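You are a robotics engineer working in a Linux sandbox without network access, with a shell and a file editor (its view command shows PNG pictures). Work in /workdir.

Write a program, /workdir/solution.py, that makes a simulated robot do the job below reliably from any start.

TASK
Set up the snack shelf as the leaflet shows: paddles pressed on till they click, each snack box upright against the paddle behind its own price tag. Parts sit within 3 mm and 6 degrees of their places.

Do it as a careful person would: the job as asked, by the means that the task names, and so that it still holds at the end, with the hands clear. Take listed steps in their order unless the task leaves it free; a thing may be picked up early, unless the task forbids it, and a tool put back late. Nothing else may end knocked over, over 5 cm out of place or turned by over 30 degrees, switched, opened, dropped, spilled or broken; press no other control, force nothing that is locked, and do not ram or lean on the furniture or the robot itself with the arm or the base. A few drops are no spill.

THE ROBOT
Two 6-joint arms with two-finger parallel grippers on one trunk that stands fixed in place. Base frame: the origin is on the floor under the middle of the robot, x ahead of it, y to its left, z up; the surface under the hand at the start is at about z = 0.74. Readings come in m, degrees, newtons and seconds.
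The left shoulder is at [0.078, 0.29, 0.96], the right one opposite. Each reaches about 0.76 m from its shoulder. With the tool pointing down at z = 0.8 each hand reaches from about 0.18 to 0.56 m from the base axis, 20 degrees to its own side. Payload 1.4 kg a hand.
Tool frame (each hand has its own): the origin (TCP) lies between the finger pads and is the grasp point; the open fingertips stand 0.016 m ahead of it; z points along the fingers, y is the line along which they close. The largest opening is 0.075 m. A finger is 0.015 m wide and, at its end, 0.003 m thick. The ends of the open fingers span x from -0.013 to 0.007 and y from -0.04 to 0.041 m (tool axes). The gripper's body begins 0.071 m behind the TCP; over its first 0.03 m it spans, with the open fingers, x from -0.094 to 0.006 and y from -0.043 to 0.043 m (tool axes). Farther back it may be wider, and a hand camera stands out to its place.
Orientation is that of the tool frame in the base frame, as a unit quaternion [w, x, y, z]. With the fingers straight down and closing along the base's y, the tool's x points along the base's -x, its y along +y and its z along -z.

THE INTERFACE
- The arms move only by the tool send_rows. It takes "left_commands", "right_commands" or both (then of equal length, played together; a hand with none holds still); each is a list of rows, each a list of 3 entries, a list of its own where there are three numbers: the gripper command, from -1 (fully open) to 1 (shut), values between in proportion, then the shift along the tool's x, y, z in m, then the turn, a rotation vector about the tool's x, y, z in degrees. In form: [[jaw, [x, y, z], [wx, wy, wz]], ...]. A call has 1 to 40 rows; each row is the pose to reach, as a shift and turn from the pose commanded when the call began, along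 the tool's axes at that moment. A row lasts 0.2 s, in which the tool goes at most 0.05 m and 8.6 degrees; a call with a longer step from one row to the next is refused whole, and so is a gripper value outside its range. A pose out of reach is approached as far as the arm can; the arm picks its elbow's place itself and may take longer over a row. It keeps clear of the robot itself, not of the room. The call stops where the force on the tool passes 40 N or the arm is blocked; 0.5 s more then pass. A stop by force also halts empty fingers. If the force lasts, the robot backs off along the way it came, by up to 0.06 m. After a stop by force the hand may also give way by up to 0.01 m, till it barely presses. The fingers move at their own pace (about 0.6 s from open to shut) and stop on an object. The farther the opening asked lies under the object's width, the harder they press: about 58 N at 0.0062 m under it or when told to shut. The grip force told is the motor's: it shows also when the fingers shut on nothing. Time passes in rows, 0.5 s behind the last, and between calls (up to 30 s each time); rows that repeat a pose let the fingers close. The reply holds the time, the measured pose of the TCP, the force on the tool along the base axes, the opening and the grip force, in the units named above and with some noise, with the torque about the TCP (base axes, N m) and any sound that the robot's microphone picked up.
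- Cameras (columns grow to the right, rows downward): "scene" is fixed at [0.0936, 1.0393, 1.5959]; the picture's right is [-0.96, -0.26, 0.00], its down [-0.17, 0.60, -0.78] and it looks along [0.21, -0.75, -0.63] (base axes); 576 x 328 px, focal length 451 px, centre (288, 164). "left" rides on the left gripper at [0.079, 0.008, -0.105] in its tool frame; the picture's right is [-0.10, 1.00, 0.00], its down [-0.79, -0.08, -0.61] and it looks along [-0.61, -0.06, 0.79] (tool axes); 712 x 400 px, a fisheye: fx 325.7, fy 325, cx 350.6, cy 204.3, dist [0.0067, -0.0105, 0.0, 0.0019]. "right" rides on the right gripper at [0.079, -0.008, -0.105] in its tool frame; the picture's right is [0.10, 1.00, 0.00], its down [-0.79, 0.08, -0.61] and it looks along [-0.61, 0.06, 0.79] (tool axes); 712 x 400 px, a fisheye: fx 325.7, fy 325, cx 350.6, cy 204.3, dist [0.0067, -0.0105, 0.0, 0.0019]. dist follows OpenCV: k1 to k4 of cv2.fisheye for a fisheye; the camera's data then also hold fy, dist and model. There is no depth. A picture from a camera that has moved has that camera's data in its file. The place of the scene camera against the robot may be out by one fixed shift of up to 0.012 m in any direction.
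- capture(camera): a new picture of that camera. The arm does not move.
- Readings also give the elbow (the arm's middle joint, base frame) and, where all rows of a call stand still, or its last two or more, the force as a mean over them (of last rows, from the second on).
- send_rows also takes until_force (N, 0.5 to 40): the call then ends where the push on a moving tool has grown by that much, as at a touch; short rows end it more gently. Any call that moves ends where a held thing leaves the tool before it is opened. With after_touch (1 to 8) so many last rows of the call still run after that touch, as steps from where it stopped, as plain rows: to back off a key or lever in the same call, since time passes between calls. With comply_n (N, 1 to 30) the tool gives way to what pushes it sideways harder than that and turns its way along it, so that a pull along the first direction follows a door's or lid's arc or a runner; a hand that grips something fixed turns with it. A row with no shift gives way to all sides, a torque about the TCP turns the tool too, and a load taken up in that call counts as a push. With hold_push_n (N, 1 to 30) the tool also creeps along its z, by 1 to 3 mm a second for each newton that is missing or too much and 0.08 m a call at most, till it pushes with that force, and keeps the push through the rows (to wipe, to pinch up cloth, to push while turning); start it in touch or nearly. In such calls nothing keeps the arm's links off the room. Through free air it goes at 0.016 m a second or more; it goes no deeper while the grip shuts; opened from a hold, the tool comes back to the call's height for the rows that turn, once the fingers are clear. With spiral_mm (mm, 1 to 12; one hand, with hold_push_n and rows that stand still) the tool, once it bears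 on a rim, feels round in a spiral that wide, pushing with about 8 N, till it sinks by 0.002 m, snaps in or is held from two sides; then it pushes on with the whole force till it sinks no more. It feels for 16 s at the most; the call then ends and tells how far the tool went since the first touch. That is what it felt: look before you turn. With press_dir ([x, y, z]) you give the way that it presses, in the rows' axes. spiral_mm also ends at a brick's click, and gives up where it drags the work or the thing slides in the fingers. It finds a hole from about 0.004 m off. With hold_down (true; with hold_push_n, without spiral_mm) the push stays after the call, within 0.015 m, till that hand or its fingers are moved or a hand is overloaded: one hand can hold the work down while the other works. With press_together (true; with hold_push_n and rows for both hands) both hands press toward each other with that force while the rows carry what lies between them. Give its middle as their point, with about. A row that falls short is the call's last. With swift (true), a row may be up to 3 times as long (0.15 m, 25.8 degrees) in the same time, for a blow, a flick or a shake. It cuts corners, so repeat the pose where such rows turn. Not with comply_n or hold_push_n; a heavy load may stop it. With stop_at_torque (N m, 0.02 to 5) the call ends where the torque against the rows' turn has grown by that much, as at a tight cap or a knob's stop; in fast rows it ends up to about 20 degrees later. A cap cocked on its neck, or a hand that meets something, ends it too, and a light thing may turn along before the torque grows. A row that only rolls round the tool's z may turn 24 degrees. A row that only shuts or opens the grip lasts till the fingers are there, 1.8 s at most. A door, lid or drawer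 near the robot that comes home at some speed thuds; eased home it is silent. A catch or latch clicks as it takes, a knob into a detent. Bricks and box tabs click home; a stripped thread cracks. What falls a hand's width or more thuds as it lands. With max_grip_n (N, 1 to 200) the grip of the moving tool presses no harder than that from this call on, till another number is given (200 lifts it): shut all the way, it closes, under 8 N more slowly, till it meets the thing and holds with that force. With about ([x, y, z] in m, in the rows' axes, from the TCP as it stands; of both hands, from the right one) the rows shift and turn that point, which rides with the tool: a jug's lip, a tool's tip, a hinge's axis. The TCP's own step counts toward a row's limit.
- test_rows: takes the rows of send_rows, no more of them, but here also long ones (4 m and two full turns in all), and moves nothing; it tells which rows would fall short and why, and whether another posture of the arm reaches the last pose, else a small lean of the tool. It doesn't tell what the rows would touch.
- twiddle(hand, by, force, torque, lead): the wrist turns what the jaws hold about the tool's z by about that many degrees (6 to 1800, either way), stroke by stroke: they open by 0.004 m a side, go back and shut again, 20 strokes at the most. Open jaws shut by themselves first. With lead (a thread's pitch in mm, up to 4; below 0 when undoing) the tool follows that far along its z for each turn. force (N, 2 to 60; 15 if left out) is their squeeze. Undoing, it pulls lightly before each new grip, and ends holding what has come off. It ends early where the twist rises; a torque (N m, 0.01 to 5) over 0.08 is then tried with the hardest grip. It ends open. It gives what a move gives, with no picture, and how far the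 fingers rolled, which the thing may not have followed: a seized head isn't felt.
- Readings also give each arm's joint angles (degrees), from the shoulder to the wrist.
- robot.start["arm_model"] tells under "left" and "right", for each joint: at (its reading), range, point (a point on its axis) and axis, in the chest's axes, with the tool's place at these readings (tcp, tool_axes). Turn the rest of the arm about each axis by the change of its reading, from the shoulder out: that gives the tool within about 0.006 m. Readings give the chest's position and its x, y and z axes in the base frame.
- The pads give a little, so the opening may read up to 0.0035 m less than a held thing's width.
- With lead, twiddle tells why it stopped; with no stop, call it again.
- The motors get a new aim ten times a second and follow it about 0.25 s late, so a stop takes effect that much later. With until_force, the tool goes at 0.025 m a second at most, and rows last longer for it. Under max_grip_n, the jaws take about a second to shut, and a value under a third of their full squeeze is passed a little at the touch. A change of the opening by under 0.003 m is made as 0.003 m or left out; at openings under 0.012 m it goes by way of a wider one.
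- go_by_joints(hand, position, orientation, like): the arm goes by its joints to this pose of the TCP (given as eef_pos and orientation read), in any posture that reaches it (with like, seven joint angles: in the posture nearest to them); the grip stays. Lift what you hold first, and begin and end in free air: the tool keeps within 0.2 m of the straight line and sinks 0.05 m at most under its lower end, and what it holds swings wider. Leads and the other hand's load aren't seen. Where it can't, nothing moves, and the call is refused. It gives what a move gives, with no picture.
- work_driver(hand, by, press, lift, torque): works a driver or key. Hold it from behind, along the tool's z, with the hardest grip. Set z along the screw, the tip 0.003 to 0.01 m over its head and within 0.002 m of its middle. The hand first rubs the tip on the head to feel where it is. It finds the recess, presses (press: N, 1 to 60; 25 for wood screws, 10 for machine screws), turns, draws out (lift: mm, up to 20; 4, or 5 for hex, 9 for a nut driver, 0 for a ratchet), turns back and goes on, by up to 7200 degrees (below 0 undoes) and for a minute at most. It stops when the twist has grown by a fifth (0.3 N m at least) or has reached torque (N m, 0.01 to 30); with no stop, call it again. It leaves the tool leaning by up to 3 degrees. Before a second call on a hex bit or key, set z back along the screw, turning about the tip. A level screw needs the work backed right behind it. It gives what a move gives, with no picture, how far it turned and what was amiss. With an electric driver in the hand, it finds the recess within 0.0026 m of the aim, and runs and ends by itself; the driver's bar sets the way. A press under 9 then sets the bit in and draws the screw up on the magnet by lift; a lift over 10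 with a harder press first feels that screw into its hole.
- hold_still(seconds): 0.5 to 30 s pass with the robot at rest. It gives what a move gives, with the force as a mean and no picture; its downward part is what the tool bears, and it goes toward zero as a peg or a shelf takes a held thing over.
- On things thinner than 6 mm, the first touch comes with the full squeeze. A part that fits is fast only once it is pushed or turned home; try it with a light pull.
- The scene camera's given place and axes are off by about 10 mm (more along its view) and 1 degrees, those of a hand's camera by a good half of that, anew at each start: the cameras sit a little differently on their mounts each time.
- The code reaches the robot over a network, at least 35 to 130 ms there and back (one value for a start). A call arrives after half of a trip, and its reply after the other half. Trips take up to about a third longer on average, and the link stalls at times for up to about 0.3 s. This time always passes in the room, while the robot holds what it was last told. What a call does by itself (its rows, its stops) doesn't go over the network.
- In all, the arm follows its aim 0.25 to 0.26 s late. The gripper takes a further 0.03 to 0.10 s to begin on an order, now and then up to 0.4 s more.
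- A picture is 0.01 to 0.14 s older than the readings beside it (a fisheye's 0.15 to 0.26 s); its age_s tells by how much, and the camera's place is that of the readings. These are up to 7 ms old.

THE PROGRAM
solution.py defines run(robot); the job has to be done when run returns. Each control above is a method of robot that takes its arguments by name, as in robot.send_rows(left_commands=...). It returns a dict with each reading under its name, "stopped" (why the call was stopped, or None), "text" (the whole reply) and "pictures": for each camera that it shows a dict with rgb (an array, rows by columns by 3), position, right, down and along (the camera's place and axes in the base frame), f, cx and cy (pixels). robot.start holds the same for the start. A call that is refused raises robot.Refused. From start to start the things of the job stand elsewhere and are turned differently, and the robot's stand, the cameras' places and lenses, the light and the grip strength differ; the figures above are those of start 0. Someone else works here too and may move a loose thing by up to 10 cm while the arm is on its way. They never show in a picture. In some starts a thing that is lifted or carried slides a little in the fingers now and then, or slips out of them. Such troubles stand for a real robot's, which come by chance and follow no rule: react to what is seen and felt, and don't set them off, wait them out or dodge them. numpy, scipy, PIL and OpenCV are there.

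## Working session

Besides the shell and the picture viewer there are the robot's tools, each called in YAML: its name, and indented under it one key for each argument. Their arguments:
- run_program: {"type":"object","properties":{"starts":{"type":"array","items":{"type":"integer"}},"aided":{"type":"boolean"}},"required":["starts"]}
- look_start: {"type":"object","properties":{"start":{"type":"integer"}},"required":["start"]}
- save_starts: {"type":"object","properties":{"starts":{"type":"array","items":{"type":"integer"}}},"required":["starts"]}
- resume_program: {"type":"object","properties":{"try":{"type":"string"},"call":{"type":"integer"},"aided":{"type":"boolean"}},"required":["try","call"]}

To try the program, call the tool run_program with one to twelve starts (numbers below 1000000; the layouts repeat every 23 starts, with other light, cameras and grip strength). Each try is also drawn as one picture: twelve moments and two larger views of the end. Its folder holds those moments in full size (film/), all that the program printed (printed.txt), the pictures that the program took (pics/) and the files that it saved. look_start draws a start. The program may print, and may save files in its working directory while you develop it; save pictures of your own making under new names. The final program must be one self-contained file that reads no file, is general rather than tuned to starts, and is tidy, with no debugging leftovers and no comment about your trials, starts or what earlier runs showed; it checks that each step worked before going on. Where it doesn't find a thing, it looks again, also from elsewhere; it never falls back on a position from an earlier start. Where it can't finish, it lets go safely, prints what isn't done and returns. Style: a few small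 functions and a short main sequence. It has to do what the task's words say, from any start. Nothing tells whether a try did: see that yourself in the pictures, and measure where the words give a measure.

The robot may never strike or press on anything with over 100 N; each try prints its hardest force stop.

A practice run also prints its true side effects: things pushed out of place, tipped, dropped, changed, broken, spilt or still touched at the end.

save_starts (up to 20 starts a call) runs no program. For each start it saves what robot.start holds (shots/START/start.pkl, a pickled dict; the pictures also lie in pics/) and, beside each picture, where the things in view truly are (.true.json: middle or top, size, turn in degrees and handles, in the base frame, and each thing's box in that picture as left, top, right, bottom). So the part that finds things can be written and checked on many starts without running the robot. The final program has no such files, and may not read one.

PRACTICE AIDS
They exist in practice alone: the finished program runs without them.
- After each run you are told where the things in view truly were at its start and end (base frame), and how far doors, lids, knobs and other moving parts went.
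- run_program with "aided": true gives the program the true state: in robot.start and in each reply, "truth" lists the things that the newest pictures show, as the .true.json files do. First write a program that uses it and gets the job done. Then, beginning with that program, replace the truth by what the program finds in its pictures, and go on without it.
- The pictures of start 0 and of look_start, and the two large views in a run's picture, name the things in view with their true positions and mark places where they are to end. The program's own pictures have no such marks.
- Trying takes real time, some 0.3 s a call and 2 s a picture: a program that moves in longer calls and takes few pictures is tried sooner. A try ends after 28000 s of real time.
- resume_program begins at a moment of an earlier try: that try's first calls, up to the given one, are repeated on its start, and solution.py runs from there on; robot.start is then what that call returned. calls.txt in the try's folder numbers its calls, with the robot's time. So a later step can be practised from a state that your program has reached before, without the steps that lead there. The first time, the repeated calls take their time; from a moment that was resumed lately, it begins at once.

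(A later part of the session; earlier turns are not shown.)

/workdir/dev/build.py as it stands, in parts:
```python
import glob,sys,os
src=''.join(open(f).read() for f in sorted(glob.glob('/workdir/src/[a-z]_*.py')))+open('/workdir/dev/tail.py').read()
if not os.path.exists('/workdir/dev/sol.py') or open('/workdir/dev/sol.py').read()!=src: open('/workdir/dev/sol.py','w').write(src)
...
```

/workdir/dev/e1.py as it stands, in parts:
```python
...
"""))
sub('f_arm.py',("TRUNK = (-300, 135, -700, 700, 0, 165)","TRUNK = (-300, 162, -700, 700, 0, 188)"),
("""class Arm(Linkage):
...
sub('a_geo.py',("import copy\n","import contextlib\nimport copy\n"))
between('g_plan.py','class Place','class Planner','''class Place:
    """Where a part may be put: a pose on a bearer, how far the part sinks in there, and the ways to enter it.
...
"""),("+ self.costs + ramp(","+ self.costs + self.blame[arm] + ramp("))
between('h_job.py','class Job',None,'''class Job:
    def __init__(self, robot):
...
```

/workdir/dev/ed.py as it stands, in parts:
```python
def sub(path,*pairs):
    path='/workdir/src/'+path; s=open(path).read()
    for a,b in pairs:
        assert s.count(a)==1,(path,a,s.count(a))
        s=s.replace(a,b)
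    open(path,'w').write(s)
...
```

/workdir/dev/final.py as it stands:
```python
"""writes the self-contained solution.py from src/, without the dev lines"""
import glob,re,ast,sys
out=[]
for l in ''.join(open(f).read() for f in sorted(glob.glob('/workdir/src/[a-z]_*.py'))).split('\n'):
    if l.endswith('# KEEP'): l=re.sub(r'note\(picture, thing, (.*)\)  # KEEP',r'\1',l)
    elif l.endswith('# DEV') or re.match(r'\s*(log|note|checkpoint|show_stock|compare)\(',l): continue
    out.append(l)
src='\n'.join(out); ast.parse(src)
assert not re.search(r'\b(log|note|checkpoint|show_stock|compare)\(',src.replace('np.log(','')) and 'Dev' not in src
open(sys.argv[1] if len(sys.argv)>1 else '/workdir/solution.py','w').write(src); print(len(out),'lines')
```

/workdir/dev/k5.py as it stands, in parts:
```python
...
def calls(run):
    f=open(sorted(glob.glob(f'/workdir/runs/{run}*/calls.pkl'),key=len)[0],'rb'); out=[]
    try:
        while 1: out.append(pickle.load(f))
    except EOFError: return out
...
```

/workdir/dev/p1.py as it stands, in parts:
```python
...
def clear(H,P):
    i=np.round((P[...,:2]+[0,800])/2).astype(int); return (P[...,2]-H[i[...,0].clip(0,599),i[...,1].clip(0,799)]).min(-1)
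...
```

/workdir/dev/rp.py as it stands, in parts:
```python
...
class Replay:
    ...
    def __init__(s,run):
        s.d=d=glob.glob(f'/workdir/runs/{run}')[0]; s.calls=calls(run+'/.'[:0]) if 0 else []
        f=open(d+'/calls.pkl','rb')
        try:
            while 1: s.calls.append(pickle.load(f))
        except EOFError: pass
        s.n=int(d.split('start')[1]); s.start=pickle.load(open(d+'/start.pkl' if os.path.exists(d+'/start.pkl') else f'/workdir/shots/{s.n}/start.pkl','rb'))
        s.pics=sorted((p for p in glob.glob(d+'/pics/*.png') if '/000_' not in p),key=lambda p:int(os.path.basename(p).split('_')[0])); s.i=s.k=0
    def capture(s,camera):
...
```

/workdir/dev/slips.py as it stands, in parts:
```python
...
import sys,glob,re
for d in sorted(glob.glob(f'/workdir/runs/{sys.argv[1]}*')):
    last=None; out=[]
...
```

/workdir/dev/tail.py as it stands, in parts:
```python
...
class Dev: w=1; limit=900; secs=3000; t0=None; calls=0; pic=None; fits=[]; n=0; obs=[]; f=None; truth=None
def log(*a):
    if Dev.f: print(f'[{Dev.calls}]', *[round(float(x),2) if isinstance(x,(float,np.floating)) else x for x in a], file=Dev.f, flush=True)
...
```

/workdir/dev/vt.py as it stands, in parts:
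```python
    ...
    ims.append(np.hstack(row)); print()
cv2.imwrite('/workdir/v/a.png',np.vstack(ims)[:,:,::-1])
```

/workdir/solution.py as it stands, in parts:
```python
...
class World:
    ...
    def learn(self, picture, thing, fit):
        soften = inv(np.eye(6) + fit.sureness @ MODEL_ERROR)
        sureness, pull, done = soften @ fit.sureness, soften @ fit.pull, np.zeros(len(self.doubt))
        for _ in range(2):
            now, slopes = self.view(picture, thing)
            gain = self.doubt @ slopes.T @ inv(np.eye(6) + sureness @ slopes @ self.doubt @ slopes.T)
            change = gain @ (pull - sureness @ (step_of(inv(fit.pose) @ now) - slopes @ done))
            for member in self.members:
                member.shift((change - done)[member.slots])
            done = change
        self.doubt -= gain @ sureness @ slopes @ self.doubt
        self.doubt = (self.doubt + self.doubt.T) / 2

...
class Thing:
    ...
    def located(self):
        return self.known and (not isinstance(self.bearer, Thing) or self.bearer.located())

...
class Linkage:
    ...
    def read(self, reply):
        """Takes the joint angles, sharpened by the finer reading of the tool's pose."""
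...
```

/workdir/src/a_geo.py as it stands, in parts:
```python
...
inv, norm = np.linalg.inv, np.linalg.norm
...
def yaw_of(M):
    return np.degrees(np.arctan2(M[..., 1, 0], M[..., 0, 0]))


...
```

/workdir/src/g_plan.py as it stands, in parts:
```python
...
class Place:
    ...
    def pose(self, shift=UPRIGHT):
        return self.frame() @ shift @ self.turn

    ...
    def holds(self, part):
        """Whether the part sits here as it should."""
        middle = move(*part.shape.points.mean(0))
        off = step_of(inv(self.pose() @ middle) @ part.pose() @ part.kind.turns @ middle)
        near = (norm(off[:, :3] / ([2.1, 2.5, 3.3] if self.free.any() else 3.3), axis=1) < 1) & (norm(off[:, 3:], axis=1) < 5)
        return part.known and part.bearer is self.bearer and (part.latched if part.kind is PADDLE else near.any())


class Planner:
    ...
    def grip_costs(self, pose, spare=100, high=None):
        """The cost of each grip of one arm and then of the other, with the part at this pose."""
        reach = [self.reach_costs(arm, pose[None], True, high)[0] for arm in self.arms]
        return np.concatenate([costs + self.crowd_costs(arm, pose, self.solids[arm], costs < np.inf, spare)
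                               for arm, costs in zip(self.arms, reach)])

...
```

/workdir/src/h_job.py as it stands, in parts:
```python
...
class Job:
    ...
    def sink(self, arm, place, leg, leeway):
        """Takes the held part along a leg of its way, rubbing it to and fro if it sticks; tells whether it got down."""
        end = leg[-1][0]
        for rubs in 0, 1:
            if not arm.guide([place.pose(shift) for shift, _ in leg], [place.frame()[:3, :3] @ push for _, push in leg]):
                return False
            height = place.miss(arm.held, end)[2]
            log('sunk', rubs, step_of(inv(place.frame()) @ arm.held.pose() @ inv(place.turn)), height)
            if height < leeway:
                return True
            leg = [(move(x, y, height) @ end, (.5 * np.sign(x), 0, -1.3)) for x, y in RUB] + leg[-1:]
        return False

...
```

```bash
cd /workdir; cat src/c_see.py; cat > /tmp/t.py <<'E'
import ast,re,collections
src=open('/workdir/solution.py').read(); t=ast.parse(src)
names=collections.Counter(re.findall(r'[A-Za-z_]\w*',src))
print([n for n,c in names.items() if c==1 and any((isinstance(x,(ast.FunctionDef,ast.ClassDef)) and x.name==n) or (isinstance(x,ast.Name) and x.id==n) or (isinstance(x,ast.Attribute) and x.attr==n and isinstance(x.ctx,ast.Store)) or (isinstance(x,ast.arg) and x.arg==n) for x in ast.walk(t))])
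print(max(map(len,src.split('\n'))), sum(len(l)>140 for l in src.split('\n')))
print(sorted(((f.end_lineno-f.lineno+1,f.name) for f in ast.walk(t) if isinstance(f,ast.FunctionDef)),reverse=True)[:10])
E
python3 /tmp/t.py
```

```text
# ---------------------------------------------------------------- pictures

class Picture:
    """A hand camera's picture, with the arm's readings at that moment."""

    def __init__(self, arm, shot, close_up=False):
        self.arm, self.q, self.aim, self.gap, self.close_up = arm, arm.q, arm.aim, arm.gap, close_up
        self.focal, self.centre = np.array([shot['f'], shot['fy']]), np.array([shot['cx'], shot['cy']])
        self.dist, self.rgb = shot['dist'], shot['rgb']
        self.forget()

    def forget(self):
        rows, columns = np.indices(self.rgb.shape[:2])
        self.frame = np.hypot(columns - self.centre[0], rows - self.centre[1]) < 337
        self.frame[:4] = self.frame[-4:] = False
        self.maps, self.free = {}, self.frame & self.beside_hand()

    def camera(self, change=None):
        return self.arm.pose(change, self) @ self.arm.mount(change)

    def project(self, points):
        radius = np.hypot(points[..., 0], points[..., 1]) + 1e-9
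        angle = np.arctan2(radius, points[..., 2])
        bent = angle * np.polyval([*self.dist[::-1], 1], angle * angle)
        return points[..., :2] * (bent / radius)[..., None] * self.focal + self.centre

    def beside_hand(self):
        half, view = self.gap / 2, inv(self.arm.mount())
        parts = [[(7, 0, 16), (7, 3, 16), (-3, 0, 16), (7, 0, -20), (7, 10.5, -20), (-35, 0, -20)],
                 [(7, 0, -20), (7, 10.5, -20), (-35, 0, -20), (7, 0, -57), (7, 25, -57), (-80, 0, -57)],
                 grid((-90, 8), (-half, 25), (-55, -72))]
        return self.outside([carry(view, (np.array(part) + [0, half, 0]) * [1, side, 1]) for part in parts for side in (-1, 1)])

    def outside(self, hulls):
        """The pixels beside the convex bodies with these corners, given in the camera's frame."""
        mask = np.ones(self.rgb.shape[:2], np.uint8)
        for corners in hulls:
            dense = np.linspace(corners[:, None], corners[None], 5).reshape(-1, 3)
            if (dense[:, 2] > 0).any():
                cv2.fillConvexPoly(mask, cv2.convexHull(self.project(dense[dense[:, 2] > 0]).astype(np.int32)), 0)
        return cv2.erode(mask, np.ones((7, 7))) > 0

    def cached(self, key, make):
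        if key not in self.maps:
            self.maps[key] = make()
        return self.maps[key]

    def smooth(self):
        return self.cached('smooth', lambda: cv2.GaussianBlur(self.rgb.astype(np.float32), (0, 0), .6))

    def edges(self, blur):
        """Edge strength and direction (as a doubled angle), spread over blur pixels."""
        def sharp():
            image = np.log(cv2.GaussianBlur(self.rgb.astype(np.float32), (0, 0), 1) + 25)
            x, y = cv2.Sobel(image, -1, 1, 0, scale=1 / 8), cv2.Sobel(image, -1, 0, 1, scale=1 / 8)
            xx, yy, xy = (x * x).mean(2), (y * y).mean(2), (x * y).mean(2)
            size = np.maximum(np.sqrt(xx + yy) - .004, 0)
            return np.dstack([xx - yy, 2 * xy]) * (size / (size + .015) / (xx + yy + 1e-9) * self.free)[..., None]
        return self.cached(('edges', blur), lambda: (cv2.GaussianBlur(self.cached('sharp', sharp), (0, 0), blur)
                                                     * max(1, blur / 1.5)).astype(np.float16))

    def colours(self):
        """For each pixel and each colour of the job, how well it fits, from 0 to 255."""
        def make():
            red, green, blue = np.moveaxis(np.log(cv2.GaussianBlur(self.smooth(), (0, 0), .7) + 12) - self.arm.table_colour, -1, 0)
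            light, warm, leafy = (red + green + blue) / 3, red - blue, green - (red + blue) / 2
            hue, vivid = np.degrees(np.arctan2(leafy, warm)), np.hypot(warm, 3 * leafy)
            bare, pale = ramp(warm + .03 * light, .08, .02) * ramp(vivid, .3, .15), light + 2.2 * (warm - .12)
            glare = np.maximum(ramp(self.smooth()[..., 2], 246, 253), bare * ramp(self.smooth()[..., 0], 248, 254))
            bare, plain = bare * (1 - glare), (1 - bare) * (1 - glare) * ramp(vivid, .48, .34)
            fits = [0 * light, bare, glare, ramp(light, .3, -2.2), ramp(light, -2.2, .3), plain * ramp(light, -.4, -1.1),
                    plain * ramp(light, -1.4, -.8) * ramp(pale, .3, -.05), plain * ramp(pale, -.7, 0),
                    ramp(vivid, .22, .36) * ramp(vivid, .9, .7) * ramp(abs(hue - 5), 10, 4),
                    ramp(vivid, .6, 1.5) * ramp(abs(hue - 4), 14, 7), ramp(vivid, .4, 1.1) * ramp(abs(hue - 16), 10, 5),
                    ramp(vivid, .2, .9) * ramp(abs(hue + 18), 18, 8), ramp(vivid, .3, .9) * ramp(abs(hue - 55), 42, 28)]
            return (np.dstack(fits) * 255).astype(np.uint8)
        return self.cached('colours', make)

    def at(self, pixels):
        height, width = self.free.shape
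        pixels = np.rint(pixels).astype(int)
        return pixels[..., 1].clip(0, height - 1), pixels[..., 0].clip(0, width - 1)

    def tint(self, pixels, colour, lenient=False):
        """How well the pixels fit the colour; if lenient, glare may pass for white."""
        where = self.at(pixels)
        return self.colours()[(*where, colour)] / 255 + lenient * (colour == WHITE) * self.colours()[(*where, GLARE)] / 255

    def lines(self, M, points, along, out):
        """Pixels of edge points, the outward normals there, and the pixels per mm of edge."""
        pixels, ahead, aside = [self.project(carry(M, p)) for p in (points, points + .1 * along, points + .1 * out)]
        normal = unit(ahead - pixels)[..., ::-1] * [-1, 1]
        return pixels, normal * np.sign(((aside - pixels) * normal).sum(-1, keepdims=True)), norm(ahead - pixels, axis=-1) * 10

    def response(self, pixels, normal, colour, blur):
        """How much the picture looks like the edges drawn at these pixels."""
        field, x, y = self.edges(blur)[self.at(pixels)], normal[..., 0], normal[..., 1]
        inner, outer = self.tint(pixels - (blur + .5) * normal, colour, True), self.tint(pixels + (blur + .5) * normal, colour)
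        return field[..., 0] * (x * x - y * y) + field[..., 1] * 2 * x * y + np.clip(inner - outer, -.4, .6)

    def nearest_edges(self, pixels, normal, colour, reverse, spread):
        """Offset to the nearest fitting edge along each normal, and its strength; reverse weighs those of reversed colours."""
        offsets = np.arange(-int(5 * spread + 5), int(5 * spread + 5) + 1) / 2
        probes = pixels[:, None] + normal[:, None] * offsets[:, None]
        rows = [(probes + normal[:, None, ::-1] * [k, -k]).astype(np.float32) for k in (-1.5, 0, 1.5)]
        profile = sum(cv2.remap(self.smooth(), row, None, cv2.INTER_CUBIC) for row in rows) / 3
        slope = np.sqrt(((profile[:, 2:] - profile[:, :-2]) ** 2).mean(-1))
        fitting = self.tint(probes[:, :-4], colour[:, None], True) - self.tint(probes[:, 4:], colour[:, None]) > -.02
        a, b, c, offsets = slope[:, :-2], slope[:, 1:-1], slope[:, 2:], offsets[2:-2]
        strength = np.maximum(b - 1.5, 0) * (b >= a) * (b > c)
        strength *= np.where(fitting, 1, reverse[:, None]) / (strength + 4)
        best = np.arange(len(b)), (strength * np.exp(-.5 * (offsets / spread) ** 2)).argmax(1)
        a, b, c = a[best], b[best], c[best]
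        return offsets[best[1]] + .25 * (a - c) / np.minimum(a - 2 * b + c, -1e-6) * (strength[best] > 0), strength[best]


def hidden(points, eye, solids):
    """Which points lie behind one of the solids (pairs of pose and boxes), seen from eye."""
    views = inv(np.array([pose for pose, boxes in solids for _ in boxes]))
    boxes = np.concatenate([boxes for _, boxes in solids])[:, None]
    start = carry(views, points)
    rate = 1 / (carry(views, eye[None]) - start + 1e-9)
    a, b = (boxes[..., 0] + .3 - start) * rate, (boxes[..., 1] - .3 - start) * rate
    enter, leave = np.minimum(a, b).max(-1), np.maximum(a, b).min(-1)
    return ((enter < leave) & (leave > 0) & (enter < 1)).any(0)


class Fit:
    """Fits a shape's pose in the camera's frame to the edges of a picture, from a guess and its covariance."""

    def __init__(self, picture, shape, guess, doubt, others, seed):
        self.picture, self.shape, self.guess, self.doubt, self.others = picture, shape, guess, doubt, others
        self.pose, self.support, self.amount, self.dazzled, self.spread, self.surprise = guess, 0, 0, 0, 0, 0
        if self.choose_points():
            self.spread = np.sqrt(np.median(((self.slopes() @ doubt) * self.slopes()).sum(1)))
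            if self.spread > 1:
                self.pose = guess @ pose_of(self.scatter(np.random.default_rng(seed)))
            if self.choose_points():
                self.polish()

    def choose_points(self):
        picture, shape, eye = self.picture, self.shape, inv(self.pose)[:3, 3]
        points, out, weight, colour = shape.outline(eye)
        pixels, _, scale = picture.lines(self.pose, points, shape.along, out)
        before_hand = (carry(picture.arm.mount() @ self.pose, points)[:, 0] > 10) & picture.frame[picture.at(pixels)]
        seen = np.flatnonzero((weight > 0) & (picture.free[picture.at(pixels)] | before_hand))
        if len(seen):
            seen = seen[~hidden(carry(self.pose, shape.points[seen]), np.zeros(3), [(self.pose, shape.boxes)] + self.others)]
        self.seen, self.edge, self.colour = seen, (points[seen], shape.along[seen], out[seen]), colour[seen]
        self.weight = (weight * np.minimum(1, scale / 1.6))[seen]
        return self.weight.sum() > 8

    def slopes(self):
        """How far each edge point moves along its normal, for each component of a step."""
        pixels, normal, _ = self.picture.lines(self.pose, *self.edge)
        moved = self.picture.project(carry(self.pose @ pose_of(np.eye(6) * .01), self.edge[0]))
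        return ((moved - pixels) * normal).sum(-1).T * 100

    def scatter(self, rng):
        """The best step among ever closer random trials."""
        mean, scatter = np.zeros(6), self.doubt * 2
        few = rng.permutation(len(self.seen))[:150]
        _, normal, _ = self.picture.lines(self.pose, *[part[few] for part in self.edge])
        for blur in np.repeat([b for b in (8, 4, 2, 1) if b < 1.1 * self.spread], 3):
            steps = rng.multivariate_normal(mean, scatter, 250)
            pixels = self.picture.project(carry(self.guess @ pose_of(steps), self.edge[0][few]))
            merit = self.picture.response(pixels, normal, self.colour[few], blur) @ self.weight[few]
            merit -= .3 * (steps @ inv(self.doubt) * steps).sum(1)
            best = steps[np.argsort(-merit)[:25]]
            mean, scatter = best.mean(0), np.cov(best.T) * 1.3 + scatter * .12
        return mean

    def polish(self):
        reverse = .4 * (self.shape.crease[self.seen] >= 0) * self.picture.close_up
        for spread in 2, 1.5, 1, 1:
            pixels, normal, _ = self.picture.lines(self.pose, *self.edge)
            offset, strength = self.picture.nearest_edges(pixels, normal, self.colour, reverse, spread)
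            slopes, so_far, step = self.slopes(), step_of(inv(self.guess) @ self.pose), np.zeros(6)
            for _ in range(4):
                weight = self.weight * strength / (1 + ((offset - slopes @ step) / (.7 * spread)) ** 2) ** 2
                self.sureness, pull = slopes.T @ (slopes * weight[:, None]), slopes.T @ (weight * offset)
                step = np.linalg.solve(self.sureness + inv(self.doubt), pull - inv(self.doubt) @ so_far)
            self.pose, self.pull = self.pose @ pose_of(step), pull - self.sureness @ step
        self.matched = (strength > .1) & (abs(offset - slopes @ step) < 1)
        self.amount = self.weight.sum()
        self.support = self.weight @ self.matched / self.amount
        self.dazzled = self.weight @ (~self.matched & (self.picture.smooth()[self.picture.at(pixels)].min(-1) > 243))
        self.surprise = np.sqrt((so_far + step) @ inv(self.doubt) @ (so_far + step))

    def share(self):
        """How much of the outline is there, leaving out what glare hides; with little to see, the guess stands."""
        return (self.support * self.amount + 6) / (self.amount - self.dazzled + 6)
['yaw_of', 'map', 'property', 'complex', 'tuple', 'Exception', 'super', 'str', 'staticmethod', 'rubs']
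150 5
[(36, 'lower'), (35, 'take'), (29, 'candidates'), (22, 'survey'), (21, 'send'), (20, 'find'), (19, 'spot'), (19, 'plan'), (19, 'fill'), (18, 'travel')]
```

```bash
cd /workdir; awk 'length>140' solution.py; grep -n "yaw_of" src/*.py dev/tail.py | cut -c1-100
```

```text
            merit[k] += .4 * sum(cv2.filter2D(part(ridges), -1, part(kernel), borderType=cv2.BORDER_CONSTANT) for part in (np.real, np.imag))
            wanted = np.minimum(22, np.minimum(clear[0] + norm(across - across[0], axis=1), clear[-1] + norm(across - across[-1], axis=1)) - 2)
            for some, openings in ([(pose, self.part.shape.boxes)], self.openings), (solids, np.minimum(self.openings, self.widths + spare)):
                at_stops = np.array([self.grip_costs(stop.pose(), 100, stop.pose(stop.ways[0][0])) + 4 * (stop.bearer is not None) for stop in stops])
        spare = [part for part in self.stock[goal.kind] if part.located() and (part.passing or not any(other.holds(part) for other in goals))]
src/a_geo.py:57:def yaw_of(M):
src/e_find.py:128:        log('   ',kind.name,things[0].pose()[:3,3],round(yaw_of(things[0].pose()))
dev/tail.py:25:        for t in ts: log('STOCK',k.name,*((t.pose()[:3,3],round(yaw_of(t.pose())),np.
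dev/tail.py:60:    return np.r_[np.array(x['centre'])*1000-[0,0,TABLE]-p,(x['yaw']-yaw_of(t.pose())+
```

```bash
cd /workdir; cat > /tmp/e.py <<'E'
from ed import *
sub('a_geo.py',('''def yaw_of(M):
    return np.degrees(np.arctan2(M[..., 1, 0], M[..., 0, 0]))


''',''))
sub('e_find.py',('''            merit[k] += .4 * sum(cv2.filter2D(part(ridges), -1, part(kernel), borderType=cv2.BORDER_CONSTANT) for part in (np.real, np.imag))
''','''            for part in np.real, np.imag:
                merit[k] += .4 * cv2.filter2D(part(ridges), -1, part(kernel), borderType=cv2.BORDER_CONSTANT)
'''))
sub('f_arm.py',('''            wanted = np.minimum(22, np.minimum(clear[0] + norm(across - across[0], axis=1), clear[-1] + norm(across - across[-1], axis=1)) - 2)
''','''            wanted = np.minimum(22, np.minimum(*[clear[end] + norm(across - across[end], axis=1) for end in (0, -1)]) - 2)
'''))
sub('g_plan.py',('''            for some, openings in ([(pose, self.part.shape.boxes)], self.openings), (solids, np.minimum(self.openings, self.widths + spare)):
''','''            narrow = np.minimum(self.openings, self.widths + spare)
            for some, openings in ([(pose, self.part.shape.boxes)], self.openings), (solids, narrow):
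'''),
('''                at_stops = np.array([self.grip_costs(stop.pose(), 100, stop.pose(stop.ways[0][0])) + 4 * (stop.bearer is not None) for stop in stops])
''','''                at_stops = np.array([self.grip_costs(stop.pose(), 100, stop.pose(stop.ways[0][0])) + 4 * (stop.bearer is not None)
                                     for stop in stops])
'''))
sub('h_job.py',('''        spare = [part for part in self.stock[goal.kind] if part.located() and (part.passing or not any(other.holds(part) for other in goals))]
''','''        spare = [part for part in self.stock[goal.kind]
                 if part.located() and (part.passing or not any(other.holds(part) for other in goals))]
'''),
("        for rubs in 0, 1:\n","        for _ in range(2):\n"),("log('sunk', rubs,","log('sunk', _,"))
p='/workdir/dev/tail.py'; s=open(p).read()
open(p,'w').write(s.replace("def log(*a):","def yaw_of(M): return np.degrees(np.arctan2(M[..., 1, 0], M[..., 0, 0]))\ndef log(*a):",1))
E
dev/py /tmp/e.py; dev/py build.py x6.py; dev/py g1.py "[5]"; dev/py final.py; diff keep/solution_038.py solution.py | grep -c '^[<>]'; cp solution.py keep/solution_039.py
```

```text
5 R42:9 L42R42:10 L9R42:16 R54:0 R54:1 R54R54:8 R3:0 R3:0 R4:9 R50:1 R50:1 L66/45:5 L66:3 R66:1 17s
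1583 lines
20
```

run_program:
  starts: [74,76,78,79,80,81,87]

```text
start 74: the program ran to its end; ended at 737 s after 398 calls; force stops 0; side effects: none; picture: runs/039_start74/film.png
truly, at the start (base frame, m): spare snack shelf middle [0.418, -0.092, 0.775], turned -172.0 degrees; lane divider middle [0.492, -0.236, 0.775], turned -88.0 degrees; lane divider middle [0.493, -0.28, 0.775], turned -88.0 degrees; pusher track middle [0.234, 0.196, 0.755], turned 137.0 degrees; yellow price tag middle [0.361, -0.344, 0.761], turned -95.0 degrees; yellow oat bites box middle [0.459, 0.265, 0.787], turned 131.0 degrees; pusher track middle [0.643, 0.325, 0.755], turned 13.0 degrees; red price tag middle [0.289, -0.337, 0.761], turned -95.0 degrees; red raisins box middle [0.469, 0.424, 0.787], turned 82.0 degrees; pusher track middle [0.603, 0.149, 0.755], turned 139.0 degrees; green price tag middle [0.325, -0.34, 0.761], turned -95.0 degrees; green apple chips box middle [0.352, -0.427, 0.787], turned -89.0 degrees; pusher paddle middle [0.655, -0.312, 0.777], turned -103.0 degrees; pusher paddle middle [0.536, -0.398, 0.777], turned -67.0 degrees; pusher paddle middle [0.449, -0.448, 0.777], turned -88.0 degrees; tag block middle [0.325, -0.34, 0.747], turned -95.0 degrees
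truly, at the end (base frame, m): spare snack shelf middle [0.418, -0.092, 0.775], turned -172.0 degrees; lane divider middle [0.492, -0.236, 0.775], turned -88.0 degrees; lane divider middle [0.493, -0.28, 0.775], turned -88.0 degrees; pusher track middle [0.508, -0.085, 0.767], turned -173.0 degrees; yellow price tag middle [0.361, -0.344, 0.761], turned -95.0 degrees; yellow oat bites box middle [0.459, 0.265, 0.787], turned 131.0 degrees; pusher track middle [0.326, -0.086, 0.78], turned -164.0 degrees; red price tag middle [0.289, -0.337, 0.761], turned -95.0 degrees; red raisins box middle [0.469, 0.424, 0.787], turned 82.0 degrees; pusher track middle [0.419, -0.097, 0.767], turned -172.0 degrees; green price tag middle [0.325, -0.34, 0.761], turned -95.0 degrees; green apple chips box middle [0.352, -0.427, 0.787], turned -89.0 degrees; pusher paddle middle [0.655, -0.312, 0.777], turned -103.0 degrees; pusher paddle middle [0.536, -0.398, 0.777], turned -67.0 degrees; pusher paddle middle [0.449, -0.448, 0.777], turned -88.0 degrees; tag block middle [0.325, -0.34, 0.747], turned -95.0 degrees
Not in place: track, paddle, paddle, paddle, divider, divider, yellow tag, red tag, green tag, yellow box, red box, green box

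start 76: the program ran to its end; ended at 1568 s after 611 calls; force stops 0; side effects: none; picture: runs/039_start76/film.png
truly, at the start (base frame, m): spare snack shelf middle [0.461, 0.107, 0.775], turned -96.0 degrees; lane divider middle [0.508, -0.087, 0.775], turned -77.0 degrees; lane divider middle [0.518, -0.13, 0.775], turned -77.0 degrees; pusher track middle [0.347, 0.353, 0.755], turned 112.0 degrees; yellow price tag middle [0.509, -0.221, 0.761], turned -84.0 degrees; yellow oat bites box middle [0.357, 0.539, 0.787], turned -82.0 degrees; pusher track middle [0.581, 0.358, 0.755], turned 82.0 degrees; red price tag middle [0.438, -0.228, 0.761], turned -84.0 degrees; red raisins box middle [0.527, 0.568, 0.787], turned -5.0 degrees; pusher track middle [0.565, 0.481, 0.755], turned 101.0 degrees; green price tag middle [0.474, -0.224, 0.761], turned -84.0 degrees; green apple chips box middle [0.341, -0.278, 0.787], turned -123.0 degrees; pusher paddle middle [0.676, -0.269, 0.753], turned 137.0 degrees; pusher paddle middle [0.589, -0.224, 0.777], turned -73.0 degrees; pusher paddle middle [0.543, -0.36, 0.753], turned 143.0 degrees; tag block middle [0.474, -0.224, 0.747], turned -84.0 degrees
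truly, at the end (base frame, m): spare snack shelf middle [0.461, 0.107, 0.775], turned -96.0 degrees; lane divider middle [0.471, 0.151, 0.783], turned -96.0 degrees; lane divider middle [0.462, 0.062, 0.783], turned -95.0 degrees; pusher track middle [0.458, 0.017, 0.767], turned -96.0 degrees; yellow price tag middle [0.383, 0.206, 0.775], turned -96.0 degrees; yellow oat bites box middle [0.505, 0.192, 0.813], turned -95.0 degrees; pusher track middle [0.475, 0.196, 0.767], turned -96.0 degrees; red price tag middle [0.374, 0.115, 0.775], turned -96.0 degrees; red raisins box middle [0.496, 0.104, 0.813], turned -95.0 degrees; pusher track middle [0.467, 0.107, 0.767], turned -95.0 degrees; green price tag middle [0.365, 0.026, 0.775], turned -96.0 degrees; green apple chips box middle [0.484, 0.014, 0.813], turned -96.0 degrees; pusher paddle middle [0.536, 0.19, 0.804], turned -95.0 degrees; pusher paddle middle [0.519, 0.011, 0.804], turned -95.0 degrees; tag block middle [0.471, -0.224, 0.747], turned -84.0 degrees
The shelf is set up.

start 78: the program ran to its end; ended at 1362 s after 548 calls; force stops 0; side effects: none; picture: runs/039_start78/film.png
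truly, at the start (base frame, m): spare snack shelf middle [0.493, -0.131, 0.775], turned 5.0 degrees; lane divider middle [0.457, -0.279, 0.775], turned -101.0 degrees; lane divider middle [0.448, -0.322, 0.775], turned -101.0 degrees; pusher track middle [0.318, 0.046, 0.755], turned -88.0 degrees; yellow price tag middle [0.484, -0.409, 0.761], turned -95.0 degrees; yellow oat bites box middle [0.448, 0.293, 0.787], turned -80.0 degrees; pusher track middle [0.581, 0.242, 0.755], turned -172.0 degrees; red price tag middle [0.412, -0.403, 0.761], turned -95.0 degrees; red raisins box middle [0.507, 0.328, 0.787], turned -90.0 degrees; pusher track middle [0.311, 0.209, 0.755], turned 7.0 degrees; green price tag middle [0.448, -0.406, 0.761], turned -95.0 degrees; green apple chips box middle [0.428, -0.542, 0.787], turned -60.0 degrees; pusher paddle middle [0.637, -0.305, 0.753], turned 37.0 degrees; pusher paddle middle [0.541, -0.402, 0.753], turned 1.0 degrees; pusher paddle middle [0.529, -0.505, 0.777], turned -109.0 degrees; tag block middle [0.448, -0.406, 0.747], turned -95.0 degrees
truly, at the end (base frame, m): spare snack shelf middle [0.493, -0.131, 0.775], turned 5.0 degrees; lane divider middle [0.447, -0.129, 0.783], turned -175.0 degrees; lane divider middle [0.537, -0.122, 0.783], turned 5.0 degrees; pusher track middle [0.582, -0.118, 0.767], turned 6.0 degrees; yellow price tag middle [0.412, -0.226, 0.775], turned -175.0 degrees; yellow oat bites box middle [0.402, -0.104, 0.813], turned -175.0 degrees; pusher track middle [0.403, -0.133, 0.767], turned 5.0 degrees; red price tag middle [0.5, -0.219, 0.775], turned -175.0 degrees; red raisins box middle [0.49, -0.097, 0.813], turned -175.0 degrees; pusher track middle [0.492, -0.126, 0.767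], turned 5.0 degrees; green price tag middle [0.589, -0.211, 0.775], turned 5.0 degrees; green apple chips box middle [0.578, -0.088, 0.813], turned 4.0 degrees; pusher paddle middle [0.398, -0.073, 0.804], turned 5.0 degrees; pusher paddle middle [0.487, -0.065, 0.804], turned 4.0 degrees; pusher paddle middle [0.576, -0.057, 0.804], turned 4.0 degrees; tag block middle [0.443, -0.405, 0.747], turned -94.0 degrees
The shelf is set up.

start 79: the program ran to its end; ended at 1249 s after 518 calls; force stops 0; side effects: none; picture: runs/039_start79/film.png
truly, at the start (base frame, m): spare snack shelf middle [0.425, 0.123, 0.775], turned -92.0 degrees; lane divider middle [0.497, -0.052, 0.775], turned -86.0 degrees; lane divider middle [0.501, -0.096, 0.775], turned -86.0 degrees; pusher track middle [0.399, 0.372, 0.755], turned 120.0 degrees; yellow price tag middle [0.413, -0.21, 0.761], turned -105.0 degrees; yellow oat bites box middle [0.341, 0.498, 0.787], turned -93.0 degrees; pusher track middle [0.289, 0.624, 0.755], turned 67.0 degrees; red price tag middle [0.343, -0.192, 0.761], turned -105.0 degrees; red raisins box middle [0.424, 0.481, 0.787], turned 173.0 degrees; pusher track middle [0.219, 0.344, 0.755], turned 176.0 degrees; green price tag middle [0.378, -0.201, 0.761], turned -105.0 degrees; green apple chips box middle [0.363, -0.323, 0.787], turned -67.0 degrees; pusher paddle middle [0.685, -0.188, 0.753], turned 177.0 degrees; pusher paddle middle [0.552, -0.214, 0.777], turned -100.0 degrees; pusher paddle middle [0.449, -0.309, 0.777], turned -130.0 degrees; tag block middle [0.378, -0.201, 0.747], turned -105.0 degrees
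truly, at the end (base frame, m): spare snack shelf middle [0.425, 0.123, 0.775], turned -92.0 degrees; lane divider middle [0.432, 0.168, 0.783], turned -92.0 degrees; lane divider middle [0.428, 0.078, 0.783], turned -91.0 degrees; pusher track middle [0.43, 0.123, 0.767], turned -92.0 degrees; yellow price tag middle [0.34, 0.215, 0.775], turned -92.0 degrees; yellow oat bites box middle [0.463, 0.213, 0.813], turned 88.0 degrees; pusher track middle [0.433, 0.213, 0.767], turned -92.0 degrees; red price tag middle [0.337, 0.125, 0.775], turned -92.0 degrees; red raisins box middle [0.46, 0.123, 0.813], turned 89.0 degrees; pusher track middle [0.428, 0.033, 0.767], turned -91.0 degrees; green price tag middle [0.335, 0.035, 0.775], turned -91.0 degrees; green apple chips box middle [0.458, 0.032, 0.813], turned -91.0 degrees; pusher paddle middle [0.489, 0.032, 0.804], turned -91.0 degrees; tag block middle [0.376, -0.202, 0.747], turned -104.0 degrees
The shelf is set up.

start 80: the program ran to its end; ended at 1597 s after 717 calls; force stops 0; side effects: none; picture: runs/039_start80/film.png
truly, at the start (base frame, m): spare snack shelf middle [0.462, -0.104, 0.775], turned 173.0 degrees; lane divider middle [0.597, -0.252, 0.775], turned -91.0 degrees; lane divider middle [0.597, -0.296, 0.775], turned -91.0 degrees; pusher track middle [0.584, 0.065, 0.755], turned 86.0 degrees; yellow price tag middle [0.371, -0.371, 0.761], turned -79.0 degrees; yellow oat bites box middle [0.435, 0.306, 0.787], turned 22.0 degrees; pusher track middle [0.356, 0.178, 0.755], turned 13.0 degrees; red price tag middle [0.3, -0.385, 0.761], turned -79.0 degrees; red raisins box middle [0.507, 0.328, 0.787], turned -90.0 degrees; pusher track middle [0.724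, 0.248, 0.755], turned 111.0 degrees; green price tag middle [0.336, -0.378, 0.761], turned -79.0 degrees; green apple chips box middle [0.483, -0.397, 0.787], turned -78.0 degrees; pusher paddle middle [0.641, -0.453, 0.777], turned -111.0 degrees; pusher paddle middle [0.561, -0.42, 0.777], turned -62.0 degrees; pusher paddle middle [0.42, -0.528, 0.777], turned -92.0 degrees; tag block middle [0.336, -0.378, 0.747], turned -79.0 degrees
truly, at the end (base frame, m): spare snack shelf middle [0.462, -0.104, 0.775], turned 173.0 degrees; lane divider middle [0.417, -0.104, 0.783], turned -6.0 degrees; lane divider middle [0.507, -0.115, 0.783], turned -6.0 degrees; pusher track middle [0.461, -0.11, 0.767], turned 173.0 degrees; yellow price tag middle [0.562, -0.028, 0.775], turned -7.0 degrees; yellow oat bites box middle [0.403, -0.317, 0.773], turned 24.0 degrees; pusher track middle [0.551, -0.12, 0.767], turned 173.0 degrees; red price tag middle [0.473, -0.018, 0.775], turned -7.0 degrees; red raisins box middle [0.45, -0.138, 0.816], turned 174.0 degrees; pusher track middle [0.372, -0.099, 0.767], turned 173.0 degrees; green price tag middle [0.382, -0.008, 0.775], turned -7.0 degrees; green apple chips box middle [0.483, -0.397, 0.787], turned -78.0 degrees; pusher paddle middle [0.543, -0.18, 0.804], turned 174.0 degrees; pusher paddle middle [0.364, -0.159, 0.804], turned 174.0 degrees; pusher paddle middle [0.454, -0.17, 0.804], turned 174.0 degrees; tag block middle [0.338, -0.378, 0.747], turned -79.0 degrees
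Not in place: yellow box, green box

start 81: the program ran to its end; ended at 1288 s after 522 calls; force stops 0; side effects: none; picture: runs/039_start81/film.png
truly, at the start (base frame, m): spare snack shelf middle [0.508, -0.134, 0.775], turned 14.0 degrees; lane divider middle [0.458, -0.298, 0.775], turned -87.0 degrees; lane divider middle [0.461, -0.342, 0.775], turned -87.0 degrees; pusher track middle [0.573, 0.089, 0.755], turned -85.0 degrees; yellow price tag middle [0.399, -0.411, 0.761], turned -84.0 degrees; yellow oat bites box middle [0.412, 0.276, 0.787], turned -83.0 degrees; pusher track middle [0.557, 0.186, 0.755], turned -106.0 degrees; red price tag middle [0.327, -0.419, 0.761], turned -84.0 degrees; red raisins box middle [0.483, 0.299, 0.787], turned 8.0 degrees; pusher track middle [0.459, 0.418, 0.755], turned 76.0 degrees; green price tag middle [0.363, -0.415, 0.761], turned -84.0 degrees; green apple chips box middle [0.421, -0.524, 0.787], turned 41.0 degrees; pusher paddle middle [0.637, -0.388, 0.753], turned 14.0 degrees; pusher paddle middle [0.483, -0.43, 0.777], turned -105.0 degrees; pusher paddle middle [0.522, -0.505, 0.777], turned -77.0 degrees; tag block middle [0.363, -0.415, 0.747], turned -84.0 degrees
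truly, at the end (base frame, m): spare snack shelf middle [0.508, -0.134, 0.775], turned 14.0 degrees; lane divider middle [0.551, -0.118, 0.783], turned -166.0 degrees; lane divider middle [0.463, -0.139, 0.783], turned -166.0 degrees; pusher track middle [0.419, -0.15, 0.767], turned 14.0 degrees; yellow price tag middle [0.441, -0.24, 0.775], turned -166.0 degrees; yellow oat bites box middle [0.413, -0.121, 0.813], turned -166.0 degrees; pusher track middle [0.507, -0.128, 0.767], turned 15.0 degrees; red price tag middle [0.529, -0.218, 0.775], turned -166.0 degrees; red raisins box middle [0.501, -0.1, 0.813], turned 13.0 degrees; pusher track middle [0.595, -0.106, 0.767], turned 14.0 degrees; green price tag middle [0.616, -0.196, 0.775], turned 14.0 degrees; green apple chips box middle [0.584, -0.078, 0.813], turned 14.0 degrees; pusher paddle middle [0.491, -0.069, 0.804], turned 13.0 degrees; pusher paddle middle [0.58, -0.047, 0.804], turned 14.0 degrees; pusher paddle middle [0.404, -0.091, 0.804], turned 14.0 degrees; tag block middle [0.368, -0.413, 0.747], turned -84.0 degrees
The shelf is set up.

start 87: the program ran to its end; ended at 1270 s after 531 calls; force stops 0; side effects: none; picture: runs/039_start87/film.png
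truly, at the start (base frame, m): spare snack shelf middle [0.524, 0.143, 0.775], turned -71.0 degrees; lane divider middle [0.593, -0.058, 0.775], turned -99.0 degrees; lane divider middle [0.587, -0.102, 0.775], turned -99.0 degrees; pusher track middle [0.288, 0.158, 0.755], turned -171.0 degrees; yellow price tag middle [0.378, -0.141, 0.761], turned -89.0 degrees; yellow oat bites box middle [0.313, 0.492, 0.787], turned -4.0 degrees; pusher track middle [0.419, 0.378, 0.755], turned -121.0 degrees; red price tag middle [0.306, -0.142, 0.761], turned -89.0 degrees; red raisins box middle [0.467, 0.519, 0.787], turned -109.0 degrees; pusher track middle [0.559, 0.51, 0.755], turned -11.0 degrees; green price tag middle [0.342, -0.141, 0.761], turned -89.0 degrees; green apple chips box middle [0.385, -0.338, 0.787], turned 147.0 degrees; pusher paddle middle [0.633, -0.207, 0.753], turned 88.0 degrees; pusher paddle middle [0.517, -0.196, 0.777], turned -107.0 degrees; pusher paddle middle [0.549, -0.333, 0.753], turned -94.0 degrees; tag block middle [0.342, -0.141, 0.747], turned -89.0 degrees
truly, at the end (base frame, m): spare snack shelf middle [0.524, 0.143, 0.775], turned -71.0 degrees; lane divider middle [0.515, 0.188, 0.783], turned -71.0 degrees; lane divider middle [0.544, 0.102, 0.783], turned -71.0 degrees; pusher track middle [0.558, 0.06, 0.767], turned -71.0 degrees; yellow price tag middle [0.412, 0.201, 0.775], turned -71.0 degrees; yellow oat bites box middle [0.529, 0.238, 0.813], turned -72.0 degrees; pusher track middle [0.529, 0.145, 0.767], turned -72.0 degrees; red price tag middle [0.441, 0.116, 0.775], turned -71.0 degrees; red raisins box middle [0.557, 0.155, 0.813], turned -71.0 degrees; pusher track middle [0.501, 0.23, 0.767],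 turned -72.0 degrees; green price tag middle [0.47, 0.03, 0.775], turned -71.0 degrees; green apple chips box middle [0.586, 0.068, 0.813], turned 109.0 degrees; pusher paddle middle [0.587, 0.163, 0.804], turned -71.0 degrees; pusher paddle middle [0.558, 0.249, 0.804], turned -72.0 degrees; pusher paddle middle [0.616, 0.08, 0.804], turned -71.0 degrees; tag block middle [0.339, -0.141, 0.747], turned -87.0 degrees
truly, parts that move: deposit bin drawer slides from 0 (shut) to 260 (open) mm: 0 at the start, 0 to 0 on the way, 0 at the end
The shelf is set up.
```

```bash
cd /workdir; head -c 600 runs/039_start74/calls.txt; grep -n -v -E "send_rows$|capture$" runs/039_start74/calls.txt | head -20; grep -n -v -E "send_rows$|capture$" runs/039_start80/calls.txt | head -30; ls runs/039_start74/pics | wc -l; ls runs/039_start74/pics | sed -n '20,30p'
```

```text
1 0.8 s go_by_joints
2 1.6 s go_by_joints
3 3.4 s send_rows
4 6.2 s send_rows
5 6.3 s capture
6 9.1 s send_rows
7 9.2 s capture
8 12.0 s send_rows
9 12.1 s capture
10 14.3 s send_rows
11 14.4 s capture
12 16.2 s send_rows
13 16.3 s capture
14 19.3 s send_rows
15 19.4 s capture
16 22.4 s send_rows
17 22.5 s capture
18 24.7 s send_rows
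19 24.8 s capture
20 27.2 s send_rows
21 27.3 s capture
22 29.3 s send_rows
23 29.4 s capture
24 31.6 s send_rows
25 33.2 s send_rows
26 33.3 s capture
27 35.9 s send_rows
28 36.0 s capture
29 39.0 s send_rows
30 39.1 s capture
31 41.3 s send_rows
32 41.4 s captur1:1 0.8 s go_by_joints
2:2 1.6 s go_by_joints
105:105 225.2 s go_by_joints
106:106 226.0 s go_by_joints
207:207 440.3 s go_by_joints
208:208 441.1 s go_by_joints
1:1 0.8 s go_by_joints
2:2 1.6 s go_by_joints
342
020_left.png
023_left.json
023_left.png
025_left.json
025_left.png
027_left.json
027_left.png
031_right.json
031_right.png
033_right.json
033_right.png
```

View /workdir/runs/039_start74/film.png

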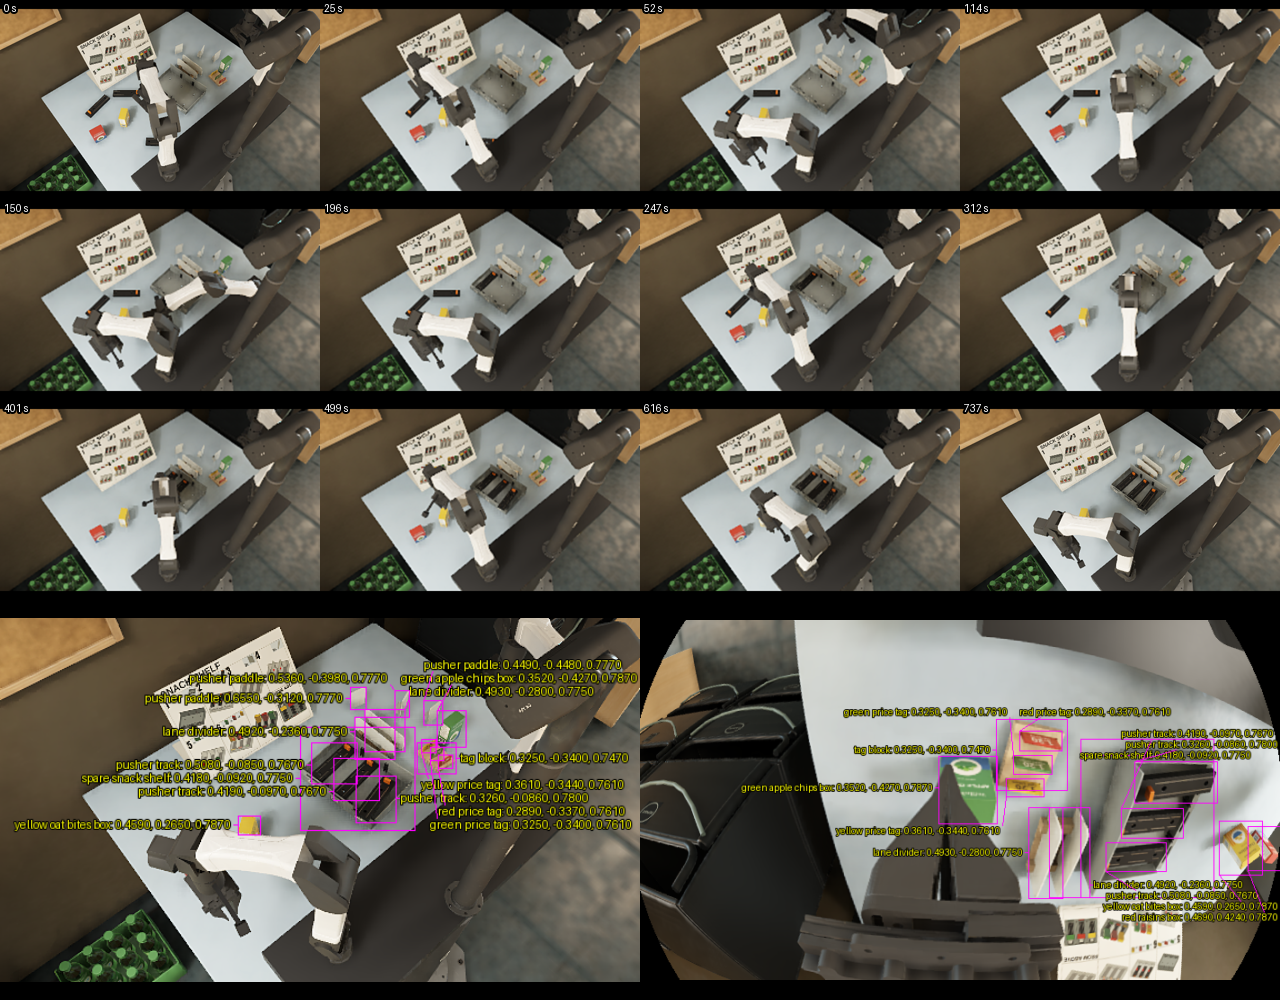

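```bash
cd /workdir; cat > dev/pv.py <<'E'
"""pv.py RUN t0 t1 cols scale [crop] [step]: the program's own pictures between two calls -> v/a.png"""
import sys,glob,os,cv2,numpy as np
d=glob.glob(f'/workdir/runs/{sys.argv[1]}')[0]; a,b,cols,sc=int(sys.argv[2]),int(sys.argv[3]),int(sys.argv[4]),float(sys.argv[5])
c=eval(sys.argv[6]) if len(sys.argv)>6 else (0,0,712,400); step=int(sys.argv[7]) if len(sys.argv)>7 else 1
caps=[int(l.split()[0]) for l in open(d+'/calls.txt') if l.strip().endswith('capture')]
P=sorted((p for p in glob.glob(d+'/pics/*.png') if '/000_' not in p),key=lambda p:int(os.path.basename(p).split('_')[0]))
print(len(caps),len(P)); ims=[]
for k,p in [(k,p) for k,p in zip(caps,P) if a<=k<=b][::step]:
    im=cv2.resize(cv2.imread(p)[c[1]:c[3],c[0]:c[2]],None,fx=sc,fy=sc,interpolation=cv2.INTER_AREA); cv2.putText(im,f'{k}{os.path.basename(p).split("_")[1][0]}',(3,16),0,.55,(255,0,255),2); ims.append(im)
ims+=[ims[0]*0]*(-len(ims)%cols); cv2.imwrite('/workdir/v/a.png',np.vstack([np.hstack(ims[i:i+cols]) for i in range(0,len(ims),cols)]))
E
dev/py dev/pv.py 039_start74 180 222 4 0.5 "(60,0,660,400)" 2>&1 || dev/py pv.py 039_start74 180 222 4 0.5 "(60,0,660,400)"; sed -n 196,210p runs/039_start74/calls.txt | tr '\n' ';'
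```

```text
python3.13: can't open file '/workdir/dev/dev/pv.py': [Errno 2] No such file or directory
168 168
196 412.8 s capture;197 417.6 s send_rows;198 423.2 s send_rows;199 423.3 s capture;200 426.9 s send_rows;201 427.0 s capture;202 430.0 s send_rows;203 431.4 s send_rows;204 434.8 s send_rows;205 434.9 s capture;206 439.5 s send_rows;207 440.3 s go_by_joints;208 441.1 s go_by_joints;209 442.3 s send_rows;210 446.1 s send_rows;
```

View /workdir/v/a.png

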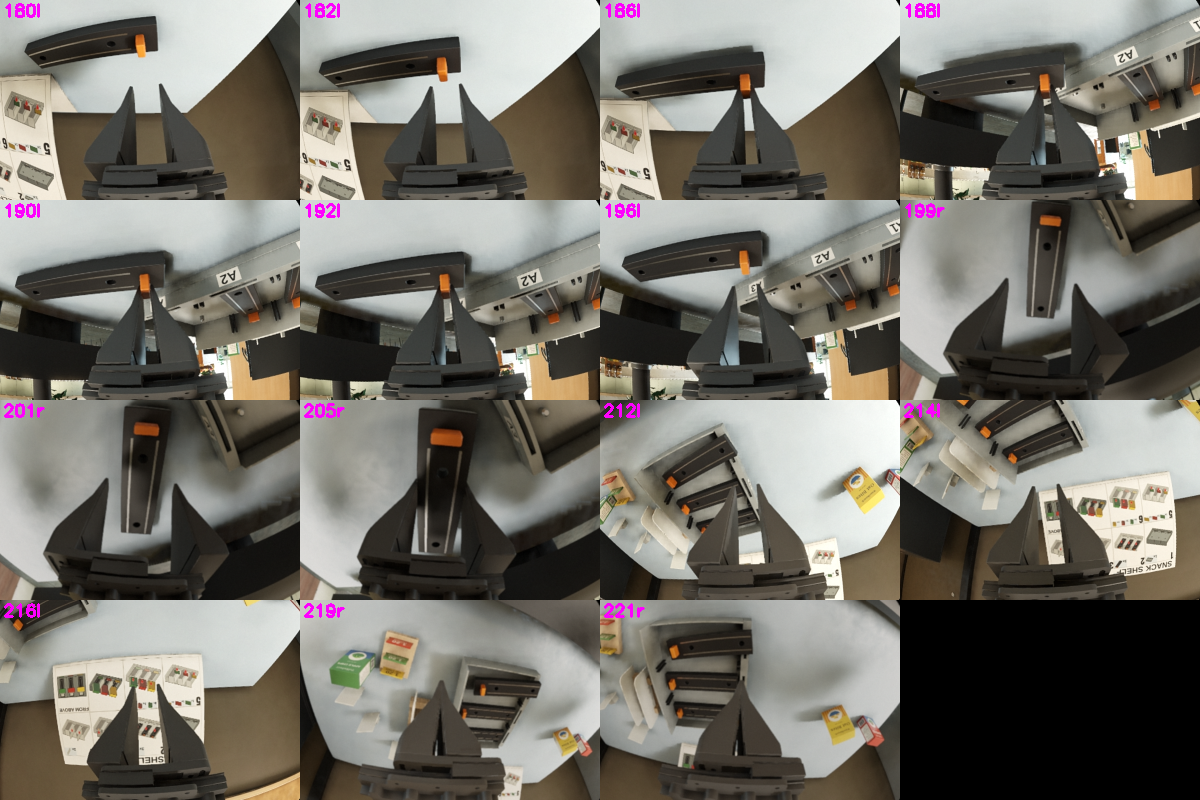

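```bash
cd /workdir; dev/py pv.py 039_start80 415 560 6 0.34 "(60,0,660,400)" 1
```

```text
282 282
```

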